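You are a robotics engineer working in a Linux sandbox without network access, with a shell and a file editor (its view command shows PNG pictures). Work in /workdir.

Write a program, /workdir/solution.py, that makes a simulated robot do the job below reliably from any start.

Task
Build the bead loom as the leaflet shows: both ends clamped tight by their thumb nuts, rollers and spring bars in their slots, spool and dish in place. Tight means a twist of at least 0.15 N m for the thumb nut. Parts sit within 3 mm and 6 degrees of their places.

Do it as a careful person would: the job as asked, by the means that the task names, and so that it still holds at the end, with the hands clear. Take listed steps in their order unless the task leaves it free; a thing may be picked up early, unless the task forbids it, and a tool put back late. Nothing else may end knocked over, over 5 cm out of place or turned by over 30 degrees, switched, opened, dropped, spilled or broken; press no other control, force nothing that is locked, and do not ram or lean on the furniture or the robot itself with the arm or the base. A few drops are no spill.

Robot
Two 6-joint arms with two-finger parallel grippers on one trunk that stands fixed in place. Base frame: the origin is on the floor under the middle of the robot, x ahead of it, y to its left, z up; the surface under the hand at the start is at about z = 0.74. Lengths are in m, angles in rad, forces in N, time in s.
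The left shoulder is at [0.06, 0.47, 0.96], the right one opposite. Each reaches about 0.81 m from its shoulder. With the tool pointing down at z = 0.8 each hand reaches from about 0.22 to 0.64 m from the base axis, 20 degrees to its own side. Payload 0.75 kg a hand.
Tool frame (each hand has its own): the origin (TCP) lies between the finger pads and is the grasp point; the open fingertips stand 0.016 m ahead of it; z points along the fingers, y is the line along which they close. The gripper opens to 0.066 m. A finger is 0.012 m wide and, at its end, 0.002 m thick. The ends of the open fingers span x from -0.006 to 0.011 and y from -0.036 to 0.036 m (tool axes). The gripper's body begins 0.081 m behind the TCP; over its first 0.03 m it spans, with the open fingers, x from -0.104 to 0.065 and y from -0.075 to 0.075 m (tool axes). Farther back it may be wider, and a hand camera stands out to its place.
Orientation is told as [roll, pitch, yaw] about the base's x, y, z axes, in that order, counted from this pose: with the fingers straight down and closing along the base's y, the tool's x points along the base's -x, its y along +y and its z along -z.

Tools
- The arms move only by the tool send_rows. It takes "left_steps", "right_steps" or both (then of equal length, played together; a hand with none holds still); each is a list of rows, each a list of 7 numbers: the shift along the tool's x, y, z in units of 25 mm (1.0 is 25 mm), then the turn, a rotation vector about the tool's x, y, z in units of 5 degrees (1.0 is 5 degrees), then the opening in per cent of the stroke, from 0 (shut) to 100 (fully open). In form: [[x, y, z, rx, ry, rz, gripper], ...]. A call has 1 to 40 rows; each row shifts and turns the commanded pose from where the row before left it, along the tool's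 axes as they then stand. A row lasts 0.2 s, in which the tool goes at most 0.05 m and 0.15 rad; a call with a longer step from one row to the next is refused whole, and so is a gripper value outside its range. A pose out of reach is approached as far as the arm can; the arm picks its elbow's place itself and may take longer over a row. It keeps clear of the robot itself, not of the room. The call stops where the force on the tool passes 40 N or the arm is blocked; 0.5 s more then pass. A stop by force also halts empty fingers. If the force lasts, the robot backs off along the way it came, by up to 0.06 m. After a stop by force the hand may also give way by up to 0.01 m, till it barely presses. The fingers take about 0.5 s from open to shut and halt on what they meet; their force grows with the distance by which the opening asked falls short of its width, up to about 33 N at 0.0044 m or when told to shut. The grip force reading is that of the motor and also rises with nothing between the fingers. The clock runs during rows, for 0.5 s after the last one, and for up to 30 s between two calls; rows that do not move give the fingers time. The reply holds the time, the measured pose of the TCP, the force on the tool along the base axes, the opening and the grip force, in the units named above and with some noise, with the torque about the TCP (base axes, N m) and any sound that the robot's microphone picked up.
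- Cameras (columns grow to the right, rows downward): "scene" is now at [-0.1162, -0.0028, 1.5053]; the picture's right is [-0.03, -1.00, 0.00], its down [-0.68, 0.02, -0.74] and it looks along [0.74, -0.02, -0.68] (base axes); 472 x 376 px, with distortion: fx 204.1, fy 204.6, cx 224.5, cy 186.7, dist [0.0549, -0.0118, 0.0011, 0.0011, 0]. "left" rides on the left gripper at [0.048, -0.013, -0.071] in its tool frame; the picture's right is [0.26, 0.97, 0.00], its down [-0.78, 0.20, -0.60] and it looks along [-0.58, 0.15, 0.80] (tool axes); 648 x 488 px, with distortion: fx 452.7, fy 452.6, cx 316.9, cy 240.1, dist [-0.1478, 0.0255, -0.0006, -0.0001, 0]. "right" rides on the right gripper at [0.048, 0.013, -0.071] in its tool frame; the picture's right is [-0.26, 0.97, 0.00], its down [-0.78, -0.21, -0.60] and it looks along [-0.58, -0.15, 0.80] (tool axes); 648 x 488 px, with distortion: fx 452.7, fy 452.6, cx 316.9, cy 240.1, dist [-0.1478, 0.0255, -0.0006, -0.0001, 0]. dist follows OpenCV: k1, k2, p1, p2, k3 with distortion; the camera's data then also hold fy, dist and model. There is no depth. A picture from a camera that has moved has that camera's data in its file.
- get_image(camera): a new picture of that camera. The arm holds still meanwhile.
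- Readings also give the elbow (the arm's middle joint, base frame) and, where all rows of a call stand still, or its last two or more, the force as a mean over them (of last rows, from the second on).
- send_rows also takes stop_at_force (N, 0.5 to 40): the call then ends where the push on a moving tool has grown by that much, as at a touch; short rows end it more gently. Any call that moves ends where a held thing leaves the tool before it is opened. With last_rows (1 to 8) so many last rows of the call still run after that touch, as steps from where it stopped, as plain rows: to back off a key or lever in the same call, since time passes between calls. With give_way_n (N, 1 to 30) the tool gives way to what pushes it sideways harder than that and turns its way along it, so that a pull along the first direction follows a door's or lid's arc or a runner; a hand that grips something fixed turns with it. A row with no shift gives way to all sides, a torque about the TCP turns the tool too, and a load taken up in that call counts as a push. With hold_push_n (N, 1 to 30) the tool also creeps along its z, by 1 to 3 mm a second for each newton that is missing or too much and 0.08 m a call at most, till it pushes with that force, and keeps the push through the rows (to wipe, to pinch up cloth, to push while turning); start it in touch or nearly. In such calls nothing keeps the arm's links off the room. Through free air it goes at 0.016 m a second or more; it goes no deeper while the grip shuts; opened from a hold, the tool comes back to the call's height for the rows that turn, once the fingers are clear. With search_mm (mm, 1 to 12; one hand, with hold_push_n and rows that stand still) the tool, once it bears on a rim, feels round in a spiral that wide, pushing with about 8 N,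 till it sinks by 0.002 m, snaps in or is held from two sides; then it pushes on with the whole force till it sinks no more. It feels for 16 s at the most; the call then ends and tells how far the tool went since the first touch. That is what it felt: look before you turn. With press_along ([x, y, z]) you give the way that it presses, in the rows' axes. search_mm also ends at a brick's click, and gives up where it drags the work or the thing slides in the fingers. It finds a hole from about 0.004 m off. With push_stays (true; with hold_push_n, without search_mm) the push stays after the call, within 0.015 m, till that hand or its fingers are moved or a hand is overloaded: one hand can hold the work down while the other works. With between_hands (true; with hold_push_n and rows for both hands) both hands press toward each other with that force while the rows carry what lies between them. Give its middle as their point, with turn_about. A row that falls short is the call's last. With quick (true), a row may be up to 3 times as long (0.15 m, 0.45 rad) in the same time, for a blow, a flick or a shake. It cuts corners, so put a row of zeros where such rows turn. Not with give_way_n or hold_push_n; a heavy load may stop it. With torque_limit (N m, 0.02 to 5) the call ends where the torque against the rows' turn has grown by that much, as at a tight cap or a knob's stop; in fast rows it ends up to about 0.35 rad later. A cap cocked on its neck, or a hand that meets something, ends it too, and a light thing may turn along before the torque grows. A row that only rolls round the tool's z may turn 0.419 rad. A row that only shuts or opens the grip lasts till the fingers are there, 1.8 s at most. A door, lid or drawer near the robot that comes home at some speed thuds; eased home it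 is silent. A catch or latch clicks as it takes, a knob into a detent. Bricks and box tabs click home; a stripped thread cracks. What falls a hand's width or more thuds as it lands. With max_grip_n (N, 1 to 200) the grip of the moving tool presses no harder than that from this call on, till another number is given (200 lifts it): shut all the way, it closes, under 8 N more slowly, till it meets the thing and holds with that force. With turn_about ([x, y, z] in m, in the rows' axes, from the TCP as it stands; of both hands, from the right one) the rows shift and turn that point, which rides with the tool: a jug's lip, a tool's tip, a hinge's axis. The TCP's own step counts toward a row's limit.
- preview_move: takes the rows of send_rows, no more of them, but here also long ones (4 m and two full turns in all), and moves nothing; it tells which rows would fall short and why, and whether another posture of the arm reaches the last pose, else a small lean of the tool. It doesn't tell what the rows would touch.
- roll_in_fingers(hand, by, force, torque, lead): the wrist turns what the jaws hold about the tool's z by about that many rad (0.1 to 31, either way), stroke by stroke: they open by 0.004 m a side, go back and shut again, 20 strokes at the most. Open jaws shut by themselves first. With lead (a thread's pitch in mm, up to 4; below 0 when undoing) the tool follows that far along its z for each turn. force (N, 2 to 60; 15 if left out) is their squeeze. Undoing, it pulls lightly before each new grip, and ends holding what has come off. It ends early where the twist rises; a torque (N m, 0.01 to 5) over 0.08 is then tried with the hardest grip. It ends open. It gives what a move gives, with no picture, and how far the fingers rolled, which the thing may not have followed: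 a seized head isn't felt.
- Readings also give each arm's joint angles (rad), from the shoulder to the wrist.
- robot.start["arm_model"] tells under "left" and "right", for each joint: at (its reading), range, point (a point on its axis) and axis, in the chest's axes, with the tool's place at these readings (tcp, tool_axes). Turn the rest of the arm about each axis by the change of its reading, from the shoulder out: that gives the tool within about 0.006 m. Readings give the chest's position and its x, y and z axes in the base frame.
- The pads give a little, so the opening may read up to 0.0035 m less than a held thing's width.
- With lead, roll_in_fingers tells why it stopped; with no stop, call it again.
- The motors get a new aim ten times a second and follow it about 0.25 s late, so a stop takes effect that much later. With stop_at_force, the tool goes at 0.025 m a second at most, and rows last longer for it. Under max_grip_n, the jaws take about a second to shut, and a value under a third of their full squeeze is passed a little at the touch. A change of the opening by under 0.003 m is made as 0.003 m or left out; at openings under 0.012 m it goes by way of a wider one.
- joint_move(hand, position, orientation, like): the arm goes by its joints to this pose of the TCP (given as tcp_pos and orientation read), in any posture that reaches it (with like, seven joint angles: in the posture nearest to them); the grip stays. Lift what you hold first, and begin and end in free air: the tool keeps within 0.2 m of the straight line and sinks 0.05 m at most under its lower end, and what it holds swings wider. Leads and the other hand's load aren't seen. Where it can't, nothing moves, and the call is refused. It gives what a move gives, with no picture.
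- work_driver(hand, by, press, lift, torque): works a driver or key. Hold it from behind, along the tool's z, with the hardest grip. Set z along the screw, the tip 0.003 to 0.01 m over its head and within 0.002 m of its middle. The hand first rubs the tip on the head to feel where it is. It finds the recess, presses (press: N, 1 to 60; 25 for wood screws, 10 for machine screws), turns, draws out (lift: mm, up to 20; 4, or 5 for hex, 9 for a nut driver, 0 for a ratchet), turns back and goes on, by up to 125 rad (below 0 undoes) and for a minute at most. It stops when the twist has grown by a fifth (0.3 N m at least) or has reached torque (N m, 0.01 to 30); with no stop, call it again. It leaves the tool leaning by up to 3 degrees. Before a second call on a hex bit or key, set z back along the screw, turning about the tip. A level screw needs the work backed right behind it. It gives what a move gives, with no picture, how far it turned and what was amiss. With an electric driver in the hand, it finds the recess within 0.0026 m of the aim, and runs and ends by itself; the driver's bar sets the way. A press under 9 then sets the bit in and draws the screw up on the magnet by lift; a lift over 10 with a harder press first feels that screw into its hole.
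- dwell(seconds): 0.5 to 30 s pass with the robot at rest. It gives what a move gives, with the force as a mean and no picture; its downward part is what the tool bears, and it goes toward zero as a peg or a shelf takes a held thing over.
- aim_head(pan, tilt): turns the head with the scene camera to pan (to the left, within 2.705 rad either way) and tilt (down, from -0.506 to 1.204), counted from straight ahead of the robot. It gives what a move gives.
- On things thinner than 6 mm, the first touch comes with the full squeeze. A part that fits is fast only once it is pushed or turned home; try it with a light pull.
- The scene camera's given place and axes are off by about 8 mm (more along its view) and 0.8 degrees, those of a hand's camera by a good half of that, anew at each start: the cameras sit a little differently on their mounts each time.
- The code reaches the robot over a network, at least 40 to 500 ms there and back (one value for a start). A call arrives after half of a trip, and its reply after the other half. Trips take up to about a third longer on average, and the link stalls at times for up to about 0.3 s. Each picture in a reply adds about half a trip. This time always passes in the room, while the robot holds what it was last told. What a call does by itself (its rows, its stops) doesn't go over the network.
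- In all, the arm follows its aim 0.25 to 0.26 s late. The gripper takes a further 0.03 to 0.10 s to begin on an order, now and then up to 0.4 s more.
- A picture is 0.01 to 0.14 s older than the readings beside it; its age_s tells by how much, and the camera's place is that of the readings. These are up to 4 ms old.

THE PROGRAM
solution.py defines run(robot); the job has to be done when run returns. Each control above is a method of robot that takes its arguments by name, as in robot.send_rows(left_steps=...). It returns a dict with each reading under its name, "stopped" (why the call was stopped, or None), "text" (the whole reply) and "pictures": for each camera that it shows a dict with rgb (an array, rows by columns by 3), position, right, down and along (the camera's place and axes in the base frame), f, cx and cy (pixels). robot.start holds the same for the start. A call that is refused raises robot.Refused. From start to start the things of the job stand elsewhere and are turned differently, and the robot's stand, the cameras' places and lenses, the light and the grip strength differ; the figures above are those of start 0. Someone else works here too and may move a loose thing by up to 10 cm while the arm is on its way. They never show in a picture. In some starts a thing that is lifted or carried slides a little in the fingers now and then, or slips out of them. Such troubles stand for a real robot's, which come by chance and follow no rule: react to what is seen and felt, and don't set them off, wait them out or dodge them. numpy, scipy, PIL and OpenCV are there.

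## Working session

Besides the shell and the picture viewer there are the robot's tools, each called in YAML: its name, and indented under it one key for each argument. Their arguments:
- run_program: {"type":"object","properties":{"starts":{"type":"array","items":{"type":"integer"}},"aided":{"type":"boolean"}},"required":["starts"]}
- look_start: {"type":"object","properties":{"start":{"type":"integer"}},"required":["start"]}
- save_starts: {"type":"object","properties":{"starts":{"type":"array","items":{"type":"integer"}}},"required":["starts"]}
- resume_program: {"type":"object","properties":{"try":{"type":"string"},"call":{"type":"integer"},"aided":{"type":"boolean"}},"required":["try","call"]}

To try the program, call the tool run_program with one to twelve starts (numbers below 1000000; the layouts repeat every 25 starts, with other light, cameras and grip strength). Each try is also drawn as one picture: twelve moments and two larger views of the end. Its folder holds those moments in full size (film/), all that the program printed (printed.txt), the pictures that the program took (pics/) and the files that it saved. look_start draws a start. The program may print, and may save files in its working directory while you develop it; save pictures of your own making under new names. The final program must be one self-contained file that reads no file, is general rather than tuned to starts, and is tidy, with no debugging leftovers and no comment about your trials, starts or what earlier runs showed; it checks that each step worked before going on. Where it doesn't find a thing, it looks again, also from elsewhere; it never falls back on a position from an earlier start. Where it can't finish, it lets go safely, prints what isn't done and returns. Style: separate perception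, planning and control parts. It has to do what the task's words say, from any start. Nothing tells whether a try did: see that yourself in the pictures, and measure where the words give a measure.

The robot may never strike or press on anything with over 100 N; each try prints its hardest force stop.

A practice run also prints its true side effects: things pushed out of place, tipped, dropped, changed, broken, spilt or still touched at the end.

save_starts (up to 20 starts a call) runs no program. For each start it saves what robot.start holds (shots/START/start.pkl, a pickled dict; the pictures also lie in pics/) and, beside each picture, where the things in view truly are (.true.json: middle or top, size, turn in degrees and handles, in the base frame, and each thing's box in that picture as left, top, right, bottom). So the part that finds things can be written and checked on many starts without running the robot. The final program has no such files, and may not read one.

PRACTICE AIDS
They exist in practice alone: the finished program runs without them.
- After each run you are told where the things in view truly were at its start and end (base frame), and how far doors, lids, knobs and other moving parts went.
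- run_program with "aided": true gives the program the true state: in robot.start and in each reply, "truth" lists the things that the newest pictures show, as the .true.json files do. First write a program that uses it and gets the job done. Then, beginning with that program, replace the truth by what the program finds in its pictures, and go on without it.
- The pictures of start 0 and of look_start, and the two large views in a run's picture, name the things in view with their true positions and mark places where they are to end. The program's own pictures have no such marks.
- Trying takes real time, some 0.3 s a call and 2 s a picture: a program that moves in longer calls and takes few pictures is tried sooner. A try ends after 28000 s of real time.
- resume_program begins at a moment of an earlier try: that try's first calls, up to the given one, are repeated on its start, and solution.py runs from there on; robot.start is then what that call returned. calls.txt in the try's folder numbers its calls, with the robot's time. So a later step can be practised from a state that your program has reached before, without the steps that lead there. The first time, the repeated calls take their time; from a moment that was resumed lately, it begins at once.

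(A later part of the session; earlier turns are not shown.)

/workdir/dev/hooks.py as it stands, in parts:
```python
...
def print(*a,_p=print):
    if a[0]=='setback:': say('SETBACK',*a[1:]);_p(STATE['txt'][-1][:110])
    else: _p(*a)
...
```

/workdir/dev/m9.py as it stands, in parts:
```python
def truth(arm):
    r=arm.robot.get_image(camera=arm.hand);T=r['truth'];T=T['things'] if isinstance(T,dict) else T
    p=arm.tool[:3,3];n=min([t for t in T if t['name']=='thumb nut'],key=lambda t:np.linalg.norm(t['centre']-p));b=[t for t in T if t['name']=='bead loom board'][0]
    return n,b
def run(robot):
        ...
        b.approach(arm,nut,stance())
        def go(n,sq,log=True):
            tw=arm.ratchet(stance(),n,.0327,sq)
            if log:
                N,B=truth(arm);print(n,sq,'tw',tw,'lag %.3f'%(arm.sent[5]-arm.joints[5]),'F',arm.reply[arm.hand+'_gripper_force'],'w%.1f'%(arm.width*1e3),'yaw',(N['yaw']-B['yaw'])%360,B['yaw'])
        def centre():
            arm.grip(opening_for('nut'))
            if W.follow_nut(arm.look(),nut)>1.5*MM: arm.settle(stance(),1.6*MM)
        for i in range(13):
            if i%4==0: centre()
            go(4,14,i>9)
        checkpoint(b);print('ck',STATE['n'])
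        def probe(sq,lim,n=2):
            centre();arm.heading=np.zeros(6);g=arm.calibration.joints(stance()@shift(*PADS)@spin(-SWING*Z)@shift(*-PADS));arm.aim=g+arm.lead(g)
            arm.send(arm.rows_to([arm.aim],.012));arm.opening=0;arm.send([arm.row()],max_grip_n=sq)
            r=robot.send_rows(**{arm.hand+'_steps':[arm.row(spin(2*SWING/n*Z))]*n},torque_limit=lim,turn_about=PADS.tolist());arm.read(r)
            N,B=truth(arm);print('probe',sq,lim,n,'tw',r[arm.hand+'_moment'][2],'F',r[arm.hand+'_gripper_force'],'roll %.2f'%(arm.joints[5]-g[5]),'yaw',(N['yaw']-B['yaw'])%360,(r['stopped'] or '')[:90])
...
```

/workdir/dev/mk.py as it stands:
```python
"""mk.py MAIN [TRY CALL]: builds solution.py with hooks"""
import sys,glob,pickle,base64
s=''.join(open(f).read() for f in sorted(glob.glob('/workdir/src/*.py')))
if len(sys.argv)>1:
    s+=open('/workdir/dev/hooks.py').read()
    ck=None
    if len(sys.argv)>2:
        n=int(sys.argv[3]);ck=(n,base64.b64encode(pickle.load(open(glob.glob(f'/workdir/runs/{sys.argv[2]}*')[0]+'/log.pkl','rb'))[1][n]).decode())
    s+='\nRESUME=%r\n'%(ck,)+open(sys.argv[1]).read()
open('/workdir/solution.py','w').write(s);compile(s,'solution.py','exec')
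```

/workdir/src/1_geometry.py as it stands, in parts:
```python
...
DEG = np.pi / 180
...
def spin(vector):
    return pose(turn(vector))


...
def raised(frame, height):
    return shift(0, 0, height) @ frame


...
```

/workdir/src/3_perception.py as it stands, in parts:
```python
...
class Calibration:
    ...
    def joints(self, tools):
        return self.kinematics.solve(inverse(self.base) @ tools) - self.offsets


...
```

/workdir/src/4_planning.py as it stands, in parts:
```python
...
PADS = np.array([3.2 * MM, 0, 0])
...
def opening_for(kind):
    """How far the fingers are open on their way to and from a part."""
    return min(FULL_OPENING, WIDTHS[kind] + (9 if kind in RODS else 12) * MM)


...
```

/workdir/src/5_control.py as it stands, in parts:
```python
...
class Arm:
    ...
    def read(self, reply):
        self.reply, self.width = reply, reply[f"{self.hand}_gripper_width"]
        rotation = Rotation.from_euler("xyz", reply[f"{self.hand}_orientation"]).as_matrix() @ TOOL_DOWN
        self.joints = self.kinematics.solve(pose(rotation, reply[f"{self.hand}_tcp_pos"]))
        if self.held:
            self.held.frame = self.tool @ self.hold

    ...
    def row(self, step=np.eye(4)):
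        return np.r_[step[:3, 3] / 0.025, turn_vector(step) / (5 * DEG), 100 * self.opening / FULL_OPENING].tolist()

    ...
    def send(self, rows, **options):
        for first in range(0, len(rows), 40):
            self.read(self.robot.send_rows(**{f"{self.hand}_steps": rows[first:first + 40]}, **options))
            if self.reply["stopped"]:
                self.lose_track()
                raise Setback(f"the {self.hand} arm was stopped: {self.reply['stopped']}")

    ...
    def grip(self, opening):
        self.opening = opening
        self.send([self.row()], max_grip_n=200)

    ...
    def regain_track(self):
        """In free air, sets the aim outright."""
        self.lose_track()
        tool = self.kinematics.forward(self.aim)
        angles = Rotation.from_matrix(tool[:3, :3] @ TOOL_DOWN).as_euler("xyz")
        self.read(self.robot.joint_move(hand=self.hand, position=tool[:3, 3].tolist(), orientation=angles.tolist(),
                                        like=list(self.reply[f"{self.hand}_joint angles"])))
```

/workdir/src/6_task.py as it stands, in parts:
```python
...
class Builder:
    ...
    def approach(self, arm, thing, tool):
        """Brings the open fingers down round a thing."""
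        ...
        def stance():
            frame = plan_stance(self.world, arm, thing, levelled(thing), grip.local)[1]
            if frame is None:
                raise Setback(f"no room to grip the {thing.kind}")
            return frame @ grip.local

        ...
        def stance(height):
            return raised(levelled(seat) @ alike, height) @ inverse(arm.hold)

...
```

```bash
cd /workdir/dev && python - <<'EOF'
s=open('m9.py').read()
i=s.index("        for i in range(13)");j=s.index("    except")
s=s[:i]+'''        last=None
        for i in range(17):
            if i%4==0: centre()
            go(4 if i<11 else 1+2*(i<12),12,False);N,B=truth(arm);y=(N['yaw']-B['yaw'])%360
            if i>11 and abs(y-last)<6: break
            last=y
        centre();go(1,12)
        for rep in range(2):
            centre();arm.opening=0;arm.send([arm.row()],max_grip_n=200);q0=arm.joints[5];c=0;out=[]
            for d in [-6]*4+[3]*4+[1.5]*20+[4]*4:
                c+=d;arm.sent=arm.sent+[0,0,0,0,0,d*DEG];arm.send([arm.row(spin(d*DEG*Z))],turn_about=PADS.tolist());N,B=truth(arm)
                out.append('%.0f/%.1f/%.2f/%d'%(c,c-(arm.joints[5]-q0)/DEG,arm.reply[arm.hand+'_moment'][2],(N['yaw']-B['yaw'])%360))
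            print(arm.reply[arm.hand+'_gripper_force'],arm.width,B['yaw'],' '.join(out))
            arm.grip(opening_for('nut'));arm.go(raised(stance(),.06));arm.regain_track();b.approach(arm,nut,stance())
'''+s[j:]
open('m11.py','w').write(s)
EOF
cd /workdir; python dev/mk.py dev/m11.py 019_start0 170
```

```text
(no output)
```

resume_program:
  try: "019_start0"
  call: 170
  aided: true

```text
start 0: the program ran to its end; ended at 531 s after 208 calls; force stops 0; side effects: none; picture: runs/023_start0/film.png
truly, at the start (base frame, m): bead loom board middle [0.461, 0.059, 0.763], turned 20.0 degrees; bead loom end middle [0.42, 0.29, 0.771], turned -43.0 degrees; warp roller middle [0.576, 0.346, 0.756], turned -71.0 degrees; spring bar middle [0.588, 0.31, 0.755], turned -71.0 degrees; bead loom end middle [0.45, -0.17, 0.771], turned -40.0 degrees; warp roller middle [0.601, 0.274, 0.756], turned -71.0 degrees; spring bar middle [0.613, 0.239, 0.755], turned -71.0 degrees; bead dish middle [0.614, -0.265, 0.751], turned 75.0 degrees; warp spool middle [0.705, -0.302, 0.757], turned 59.0 degrees; thumb nut middle [0.624, -0.117, 0.747], turned -116.0 degrees; thumb nut middle [0.586, -0.199, 0.747], turned -154.0 degrees
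truly, at the end (base frame, m): bead loom board middle [0.429, 0.058, 0.763], turned 35.0 degrees; bead loom end middle [0.345, 0.0, 0.791], turned -145.0 degrees; bead loom end middle [0.513, 0.116, 0.792], turned 35.0 degrees; warp roller middle [0.601, 0.274, 0.756], turned -71.0 degrees; bead dish middle [0.614, -0.265, 0.751], turned 75.0 degrees; warp spool middle [0.705, -0.302, 0.757], turned 59.0 degrees; thumb nut middle [0.624, -0.117, 0.747], turned -116.0 degrees; thumb nut middle [0.376, 0.022, 0.777], turned 172.0 degrees; roller rest middle [0.595, 0.292, 0.752], turned -71.0 degrees; bead loom leaflet middle [0.77, 0.118, 0.873], turned -89.0 degrees
1 12 tw 0.09 lag 0.009 F 9.4 w25.4 yaw 151.0 39.0
32.7 0.0248 38.0 -6/-0.6/-0.11/156 -12/-0.4/-0.12/162 -18/-0.6/-0.06/168 -24/-0.4/-0.04/174 -21/0.4/0.06/172 -18/0.7/0.07/169 -15/1.0/0.12/166 -12/0.9/0.10/163 -10/0.9/0.09/162 -9/1.2/0.13/161 -8/1.1/0.09/159 -6/1.1/0.10/158 -4/0.9/0.09/156 -3/1.0/0.10/155 -2/1.0/0.17/153 0/1.3/0.20/152 2/1.6/0.20/151 3/1.4/0.18/149 4/1.6/0.19/149 6/1.7/0.23/149 8/1.8/0.23/147 9/1.8/0.30/146 10/1.9/0.31/145 12/2.2/0.31/145 14/2.0/0.33/144 15/2.4/0.33/144 16/2.3/0.28/143 18/2.2/0.29/143 22/1.8/0.24/142 26/1.7/0.28/142 30/2.1/0.31/141 34/2.0/0.26/140
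32.6 0.0248 35.0 -6/-1.7/-0.20/144 -12/-1.5/-0.17/150 -18/-1.2/-0.09/156 -24/-1.1/-0.18/160 -21/1.0/0.16/159 -18/1.3/0.14/156 -15/1.3/0.17/154 -12/1.5/0.18/151 -10/1.7/0.19/150 -9/1.7/0.25/149 -8/1.7/0.23/147 -6/1.6/0.25/147 -4/2.0/0.26/146 -3/1.9/0.24/146 -2/2.0/0.27/145 0/2.1/0.30/144 2/1.8/0.28/143 3/2.1/0.25/143 4/2.3/0.28/142 6/2.3/0.35/141 8/2.3/0.36/141 9/2.7/0.33/140 10/2.5/0.31/140 12/2.2/0.30/139 14/2.0/0.29/139 15/2.2/0.33/139 16/1.9/0.31/139 18/2.3/0.29/138 22/1.8/0.35/138 26/1.5/0.23/138 30/2.1/0.21/137 34/1.0/0.12/137
```

```bash
cd /workdir; wc -l src/*; cat src/1_geometry.py src/2_models.py
```

```text
  139 src/1_geometry.py
  324 src/2_models.py
  587 src/3_perception.py
  323 src/4_planning.py
  152 src/5_control.py
  393 src/6_task.py
 1918 total
"""Builds the bead loom with two arms and their hand cameras.

The file has five parts: geometry, models of the things, perception, planning and control.
Poses are 4 x 4 matrices in metres; the drawings of the parts are in millimetres.
"""
import copy
import functools
import itertools

import cv2
import numpy as np
from scipy.optimize import least_squares
from scipy.spatial import ConvexHull
from scipy.spatial.transform import Rotation

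# ---------------------------------------------------------------------------------------------
# Geometry
# ---------------------------------------------------------------------------------------------

MM = 1e-3
DEG = np.pi / 180
X, Y, Z = np.eye(3)
HANDS = ("left", "right")
TABLE = 0.74
TOOL_DOWN = np.diag([-1.0, 1.0, -1.0])


def pose(rotation=None, place=(0, 0, 0)):
    result = np.eye(4)
    if rotation is not None:
        result[:3, :3] = rotation
    result[:3, 3] = place
    return result


def shift(x, y, z):
    return pose(None, (x, y, z))


def turn(vector):
    return cv2.Rodrigues(np.array(vector, float))[0]


def spin(vector):
    return pose(turn(vector))


def turn_vector(rotation):
    return Rotation.from_matrix(rotation[:3, :3]).as_rotvec()


def level(x, y, z, yaw=0.0):
    return pose(turn(yaw * Z), (x, y, z))


def inverse(frame):
    return pose(frame[:3, :3].T, -frame[:3, :3].T @ frame[:3, 3])


def carry(frame, points):
    return np.asarray(points, float) @ frame[:3, :3].T + frame[:3, 3]


def nudge(frame, step):
    """The frame shifted by step[:3] and turned about its own origin by step[3:], in outer axes."""
    return pose(turn(step[3:]) @ frame[:3, :3], frame[:3, 3] + step[:3])


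def offset(start, end):
    """The step that nudges start onto end."""
    return np.r_[end[:3, 3] - start[:3, 3], turn_vector(end[:3, :3] @ start[:3, :3].T)]


def raised(frame, height):
    return shift(0, 0, height) @ frame


def unit(vectors):
    return vectors / (np.linalg.norm(vectors, axis=-1, keepdims=True) + 1e-12)


def wrap(angle):
    return (angle + np.pi) % (2 * np.pi) - np.pi


def yaw_of(frame):
    return np.arctan2(frame[1, 0], frame[0, 0])


def distance(first, second):
    """Horizontal distance between two frames."""
    return np.linalg.norm(first[:2, 3] - second[:2, 3])


class Kinematics:
    """One arm: waist, shoulder, elbow, forearm roll, wrist pitch and wrist roll."""

    UPPER, FORE, WRIST = 0.3059, 0.3, 0.1997

    def __init__(self, hand):
        self.shoulder = np.array([0.06, 0.47 if hand == "left" else -0.47, 0.96])

    def chain(self, joints):
        """The tool's pose, and each joint's axis and place."""
        rotation, place = np.eye(3), self.shoulder
        axes, places = [], []
        lengths = (0, self.UPPER, self.FORE, 0, self.WRIST, 0)
        for angle, axis, length in zip(joints, (Z, Y, Y, Z, Y, Z), lengths):
            axes.append(rotation @ axis)
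            places.append(place)
            rotation = rotation @ turn(angle * axis)
            place = place + length * rotation[:, 2]
        return pose(rotation, place), np.array(axes), np.array(places)

    def forward(self, joints):
        return self.chain(joints)[0]

    def jacobian(self, joints, point=None):
        tool, axes, places = self.chain(joints)
        point = tool[:3, 3] if point is None else point
        return np.vstack([np.cross(axes, point - places).T, axes.T])

    def solve(self, tools):
        """Joint angles for one tool pose or many; the elbow is straight where they are out of reach."""
        along, side = tools[..., :3, 2], tools[..., :3, 1]
        wrist = tools[..., :3, 3] - self.WRIST * along - self.shoulder
        waist = np.arctan2(wrist[..., 1], wrist[..., 0])
        cosine = ((wrist ** 2).sum(-1) - self.UPPER ** 2 - self.FORE ** 2) / (2 * self.UPPER * self.FORE)
        elbow = np.arccos(np.clip(cosine, -1, 1))
        shoulder = (np.arctan2(np.hypot(wrist[..., 0], wrist[..., 1]), wrist[..., 2])
                    - np.arctan2(self.FORE * np.sin(elbow), self.UPPER + self.FORE * np.cos(elbow)))
        slope = shoulder + elbow
        across = np.stack([-np.sin(waist), np.cos(waist), 0 * waist], -1)
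        forearm = np.stack([np.cos(waist) * np.sin(slope), np.sin(waist) * np.sin(slope), np.cos(slope)], -1)
        hinge = unit(np.cross(forearm, along))
        twist = np.arctan2((np.cross(across, hinge) * forearm).sum(-1), (across * hinge).sum(-1))
        pitch = np.arccos(np.clip((forearm * along).sum(-1), -1, 1))
        roll = np.arctan2((np.cross(hinge, side) * along).sum(-1), (hinge * side).sum(-1))
        return np.stack([waist, shoulder, elbow, twist, pitch, roll], -1)


# ---------------------------------------------------------------------------------------------
# Models: drawings of the parts and of the gripper
# ---------------------------------------------------------------------------------------------

OUT, IN, UP, DOWN = (1, 0), (-1, 0), (0, 1), (0, -1)
RACK_SLOTS = (-57, -19, 19, 57)


class Shape:
    """Edges to match in pictures, convex solids that hide and collide, and their paint."""

    def __init__(self, spacing):
        self.spacing = spacing
        self.edges, self.limbs, self.corners, self.planes, self.paints = [], [], [], [], []

    def steps(self, length, least=1):
        count = max(least, round(abs(length) / self.spacing))
        return (np.arange(count) + 0.5) / count

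    def edge(self, start, end, first, second):
        """A straight edge between two faces with these normals."""
        start, end = np.array(start, float), np.array(end, float)
        for share in self.steps(np.linalg.norm(end - start)):
            self.edges.append(np.r_[(start + share * (end - start)) * MM, unit(end - start), first, second])

    def ring(self, radius, height, first, second, centre=(0, 0)):
        """A round edge; the normals of its faces are given as (outward, upward)."""
        for angle in 2 * np.pi * self.steps(2 * np.pi * radius, 12):
            out = np.array([np.cos(angle), np.sin(angle), 0])
            self.edges.append(np.r_[(np.r_[centre, height] + radius * out) * MM, np.cross(Z, out),
                                    first[0] * out + first[1] * Z, second[0] * out + second[1] * Z])

    def solid(self, paint, points):
        hull = ConvexHull(np.array(points, float) * MM)
        self.corners.append(hull.points[hull.vertices])
        self.planes.append(np.unique(hull.equations.round(6), axis=0))
        self.paints.append(paint)

    def box(self, paint, xs, ys, zs):
        self.solid(paint, list(itertools.product(xs, ys, zs)))

    def cylinder(self, paint, radius, low, high, centre=(0, 0), outline=1.0):
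        """An upright cylinder; outline is the density of the samples on its sides."""
        self.solid(paint, [(centre[0] + radius * np.cos(a), centre[1] + radius * np.sin(a), z)
                           for a in np.arange(16) * np.pi / 8 for z in (low, high)])
        for share in self.steps(outline * (high - low)) if outline else ():
            self.limbs.append(np.r_[centre, low + share * (high - low), radius] * MM)

    def slab(self, paint, half_x, half_y, height, corner, lower_edges=True):
        self.box(paint, (-half_x, half_x), (-half_y, half_y), (0, height - 1.2))
        for side in (1, -1):
            for z, normal in [(height, Z), (0, -Z)][:1 + lower_edges]:
                x, y = half_x - corner, half_y - corner
                self.edge((-x, side * half_y, z), (x, side * half_y, z), side * Y, normal)
                self.edge((side * half_x, -y, z), (side * half_x, y, z), side * X, normal)

    def cheeks(self, paint, posts, foot, inner, outer):
        """Two slotted walls. Each post is (left, right, top, height of the floor to its right)."""
        bevel, profile = 1.9, [(posts[0][0], foot)]
        pieces = []
        for (left, right, top, floor), following in zip(posts, posts[1:] + [None]):
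            cap = [(left, top - bevel), (left + bevel, top), (right - bevel, top), (right, top - bevel)]
            profile += cap + [(right, floor)]
            pieces.append(cap + [(left, foot - 1), (right, foot - 1)])
            if following and following[0] > right:
                profile.append((following[0], floor))
                pieces.append(list(itertools.product((right, following[0]), (foot - 1, floor))))
        profile = np.array([p for p, before in zip(profile, [None] + profile) if p != before])
        along = unit(np.diff(profile, axis=0))
        normals = np.c_[-along[:, 1], 0 * along[:, 0], along[:, 0]]
        for side in (1, -1):
            for y, facing in ((side * outer, side * Y), (side * inner, -side * Y)):
                for start, end, normal in zip(profile, profile[1:], normals):
                    self.edge((start[0], y, start[1]), (end[0], y, end[1]), normal, facing)
            for (x, z), first, second in zip(profile[1:], normals, normals[1:]):
                self.edge((x, side * outer, z), (x, side * inner, z), first, second)
            self.edge((posts[0][0], side * inner, foot), (posts[-1][1], side * inner, foot), -side * Y, -side * Y)
            for piece in pieces:
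                self.solid(paint, [(x, side * y, z) for x, z in piece for y in (inner, outer)])

    def add(self, other, frame):
        """Takes in a finished upright drawing at this pose."""
        edges = other.edges.reshape(-1, 4, 3) @ frame[:3, :3].T
        edges[:, 0] += frame[:3, 3]
        self.edges += list(edges.reshape(-1, 12))
        self.limbs += list(np.c_[carry(frame, other.limbs[:, :3]), other.limbs[:, 3]])
        for paint, corners in zip(other.paints, other.corners):
            self.solid(paint, carry(frame, corners) / MM)

    def finish(self, rotation=np.eye(3)):
        """Closes the drawing and turns it as a whole."""
        self.axis = rotation @ Z
        self.edges = (np.reshape(self.edges, (-1, 4, 3)) @ rotation.T).reshape(-1, 12)
        self.limbs = np.reshape(self.limbs, (-1, 4)) @ pose(rotation).T
        self.corners = [corners @ rotation.T for corners in self.corners]
        most = max(len(planes) for planes in self.planes)
        self.planes = np.array([np.resize(planes, (most, 4)) for planes in self.planes]) @ pose(rotation).T
        self.hull = np.vstack(self.corners)
        self.middle = (self.hull.min(0) + self.hull.max(0)) / 2
        self.radius = np.linalg.norm(self.hull - self.middle, axis=1).max()
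        self.sample_skin()
        self.probes = np.vstack([self.hull, self.edges[::2, :3], self.skin[:120]])
        return self

    def sample_skin(self, count=400):
        triangles, paints = [], []
        for corners, paint in zip(self.corners, self.paints):
            faces = corners[ConvexHull(corners).simplices]
            triangles += list(faces)
            paints += [paint] * len(faces)
        triangles, chance = np.array(triangles), np.random.default_rng(0)
        normals = np.cross(triangles[:, 1] - triangles[:, 0], triangles[:, 2] - triangles[:, 0])
        areas = np.linalg.norm(normals, axis=1)
        picks = chance.choice(len(areas), count, p=areas / areas.sum())
        points = (chance.dirichlet([1, 1, 1], count)[:, :, None] * triangles[picks]).sum(1)
        outside = self.gap(points) > -0.1 * MM
        self.skin, self.skin_normals = points[outside], unit(normals[picks][outside])
        self.skin_paints = np.array(paints)[picks][outside]

    def gap(self, points):
        """A lower bound on the distance of each point from the solids; negative inside."""
        return (np.tensordot(points, self.planes[..., :3], (-1, -1)) + self.planes[..., 3]).max(-1).min(-1)

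    def hides(self, points, eye, grown=-0.2 * MM):
        near = np.tensordot(points, self.planes[..., :3], (-1, -1)) + self.planes[..., 3] - grown
        far = self.planes[..., :3] @ eye + self.planes[..., 3] - grown
        crossing = near / (near - far + 1e-15)
        enters = np.where((near > 0) & (far <= 0), crossing, 0).max(-1)
        leaves = np.where((near <= 0) & (far > 0), crossing, 1).min(-1)
        return ((enters < leaves) & ~((near > 0) & (far > 0)).any(-1)).any(-1)

    def contour(self, eye):
        """Points and directions of the edges that can be seen from eye."""
        points, along, first, second = np.split(self.edges, 4, axis=1)
        sight = unit(eye - points)
        facing = np.maximum((sight * first).sum(1), (sight * second).sum(1)) > 0.02
        points, along = [points[facing]], [along[facing]]
        centres, radii = self.limbs[:, :3], self.limbs[:, 3:]
        across = np.cross(self.axis, eye - centres)
        cosine = radii / (np.linalg.norm(across, axis=1, keepdims=True) + 1e-9)
        across, sine = unit(across), np.sqrt(np.maximum(0, 1 - cosine ** 2))
        for side in (1, -1):
            rim = centres + radii * (cosine * np.cross(across, self.axis) + side * sine * across)
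            points.append(rim[cosine[:, 0] < 1])
            along.append(np.tile(self.axis, (len(points[-1]), 1)))
        points, along = np.vstack(points), np.vstack(along)
        free = ~self.hides(points, eye)
        return points[free], along[free]


def draw_board():
    shape = Shape(5.0)
    shape.slab("walnut", 168, 60, 20, 8, lower_edges=False)
    pins = [((64, 0), 42.2, "brass"), ((-64, 0), 42.2, "brass"), ((124, 0), 28.9, "brass"),
            ((-124, 0), 28.9, "brass"), ((0, 36), 46.2, "brass")]
    for centre, top, paint in pins:
        shape.cylinder(paint, 2.75, 20, top - 0.5, centre, outline=2)
        shape.ring(2.1, top, UP, UP, centre)
        shape.ring(2.75, 20, OUT, OUT, centre)
    shape.ring(25.3, 19, IN, IN, (0, -26))
    return shape.finish()


def draw_end():
    shape = Shape(3.0)
    shape.slab("beech", 56, 28.95, 9.5, 3)
    for x in (-38, 22):
        shape.ring(3.2, 8.5, IN, UP, (x, 0))
    posts = [(-1.75, 6.65, 62.7, 52.65), (13.5, 26, 62.7, 37.6), (26, 37.7, 39.5, 25.5), (46.6, 55.1, 39.5, 9.5)]
    shape.cheeks("beech", posts, 9.5, 21.15, 28.8)
    return shape.finish()


def draw_rack():
    shape = Shape(4.0)
    shape.slab("card", 78, 34, 6, 4, lower_edges=False)
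    posts = []
    for x in RACK_SLOTS:
        posts += [(x - 19, x - 4.5, 24, 12), (x + 4.5, x + 19, 24, 22.1 if x < RACK_SLOTS[-1] else 6)]
    shape.cheeks("card", posts, 6, 21.05, 28.85)
    return shape.finish()


def draw_nut():
    shape = Shape(1.5)
    shape.cylinder("brass", 12.7, 5.6, 13.4)
    shape.cylinder("brass", 8, 0, 5.6, outline=0)
    shape.ring(12.35, 14, OUT, UP)
    shape.ring(12.7, 5.6, OUT, DOWN)
    shape.ring(3.28, 14, IN, UP)
    shape.ring(3.28, 0, IN, DOWN)
    return shape.finish()


def draw_spool():
    shape = Shape(1.5)
    shape.cylinder("yarn", 13.4, 3, 31)
    for side in (1, -1):
        shape.cylinder("beech", 14, 17 + 14 * side, 17 + 16.3 * side)
        shape.ring(14, 17 + 16.3 * side, OUT, (0, side))
        shape.ring(14, 17 + 14.2 * side, OUT, OUT)
        shape.ring(13.5, 17 + 12.3 * side, OUT, OUT)
        shape.ring(3.3, 17 + 16.2 * side, IN, (0, side))
    return shape.finish()


def draw_dish():
    shape = Shape(2.5)
    shape.cylinder("china", 24.9, 0, 21.4)
    shape.ring(25, 21.4, OUT, UP)
    shape.ring(21.8, 22, IN, UP)
    shape.ring(24.9, 0.6, OUT, DOWN)
    return shape.finish()


def draw_rod(paint, body, shoulder, neck, knob, start, end):
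    """A roller or a spring bar along x: radii of body, neck and knobs, and where they meet."""
    shape = Shape(1.5)
    shape.cylinder(paint, body, -shoulder, shoulder)
    for side in (1, -1):
        shape.cylinder(paint, neck, side * shoulder, side * start)
        shape.cylinder(paint, knob, side * start, side * end)
        shape.ring(body, side * shoulder, OUT, (0, side))
        shape.ring(knob, side * start, OUT, (0, -side))
        shape.ring(knob, side * end, OUT, (0, side))
    return shape.finish(turn(np.pi / 2 * Y))


def finger_section(side, opening, depth):
    """The four corners of a finger at that depth behind its tip."""
    xs = (8.7 + 0.204 * depth, -1.1 - 0.363 * depth)
    ys = (0.102 * depth - 0.15, 2.15 + 0.426 * depth)
    return [np.array([x, side * (opening / 2 + y), 16 - depth]) for x in xs for y in ys]


@functools.lru_cache(None)
def draw_fingers(opening):
    """The fingers in the tool's frame."""
    shape = Shape(1.5)
    for side in (1, -1):
        section = functools.partial(finger_section, side, opening)
        shape.solid("black", section(0) + section(54))
        knuckle = [(x, side * (opening / 2 + y), z) for x in (-26, 27) for y in (7, 27) for z in (-50, -80)]
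        shape.solid("black", section(54) + knuckle)
        shape.edge(section(0)[0], section(0)[2], -side * Y, -side * Y)
        shape.edge(section(0)[2], section(40)[2], -side * Y, -side * Y)
        shape.edge(section(0)[1], section(25)[1], X, X)
    return shape.finish()


def fingers(width):
    return draw_fingers(round(width / MM))


def draw_housing():
    shape = Shape(1.0)
    shape.box("black", (-32, 32), (-76, 76), (-125, -79))
    shape.box("black", (30, 66), (-26, 26), (-100, -64))
    shape.box("black", (-105, -30), (-26, 26), (-160, -92))
    return shape.finish()


SHAPES = {"board": draw_board(), "end": draw_end(), "rack": draw_rack(), "nut": draw_nut(),
          "spool": draw_spool(), "dish": draw_dish(),
          "roller": draw_rod("teal", 8, 19.6, 4, 8.8, 30, 38.2),
          "bar": draw_rod("steel", 5.4, 19.1, 3, 5.6, 31.3, 33.9)}
HOUSING = draw_housing()
RODS = ("roller", "bar")
PARTS = {"end": 2, "nut": 2, "roller": 2, "bar": 2, "dish": 1, "spool": 1}
FULL_OPENING = 0.066


def end_place(side):
    """Where an end sits on the board, on side 0 or 1."""
    return spin(side * np.pi * Z) @ shift(102 * MM, 0, 20 * MM)


@functools.lru_cache(None)
def draw_loom(sides):
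    """The board with its ends mounted on these sides."""
    shape = Shape(5.0)
    shape.add(SHAPES["board"], np.eye(4))
    for side in sides:
        shape.add(SHAPES["end"], end_place(side))
    return shape.finish()


class Thing:
    """A thing, resting with its origin at a known height; seat is set once it sits in its place."""

    def __init__(self, kind, frame, height):
        self.kind, self.shape, self.frame, self.height = kind, SHAPES[kind], frame, height
        self.seat, self.tight, self.moves = None, False, 0

    @property
    def middle(self):
        return carry(self.frame, self.shape.middle)


class Seat:
    """A part's place on its host, or with no host on the table. A part that is lowered onto it meets
    its rim at the height entry, and comes to rest at the height floor."""

    def __init__(self, kind, host, frame, entry, floor=0.0):
        self.kind, self.host, self.local, self.entry, self.floor = kind, host, frame, entry, floor

    @property
    def frame(self):
        return self.host.frame @ self.local if self.host else self.local


def seats_on(host):
    """The places that a board or an end offers."""
    if host.kind == "end":
        return [Seat("roller", host, level(42.15 * MM, 0, 29.5 * MM, np.pi / 2), 17 * MM),
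                Seat("bar", host, level(10.1 * MM, 0, 55.65 * MM, np.pi / 2), 10 * MM)]
    seats = [Seat("dish", host, shift(0, -26 * MM, 13 * MM), 7 * MM),
             Seat("spool", host, shift(0, 36 * MM, 20 * MM), 26.2 * MM)]
    for side in (0, 1):
        seats += [Seat("end", host, end_place(side), 22.2 * MM),
                  Seat("nut", host, end_place(side) @ shift(-38 * MM, 0, 9.5 * MM), 12.7 * MM, 6 * MM)]
    return seats
```

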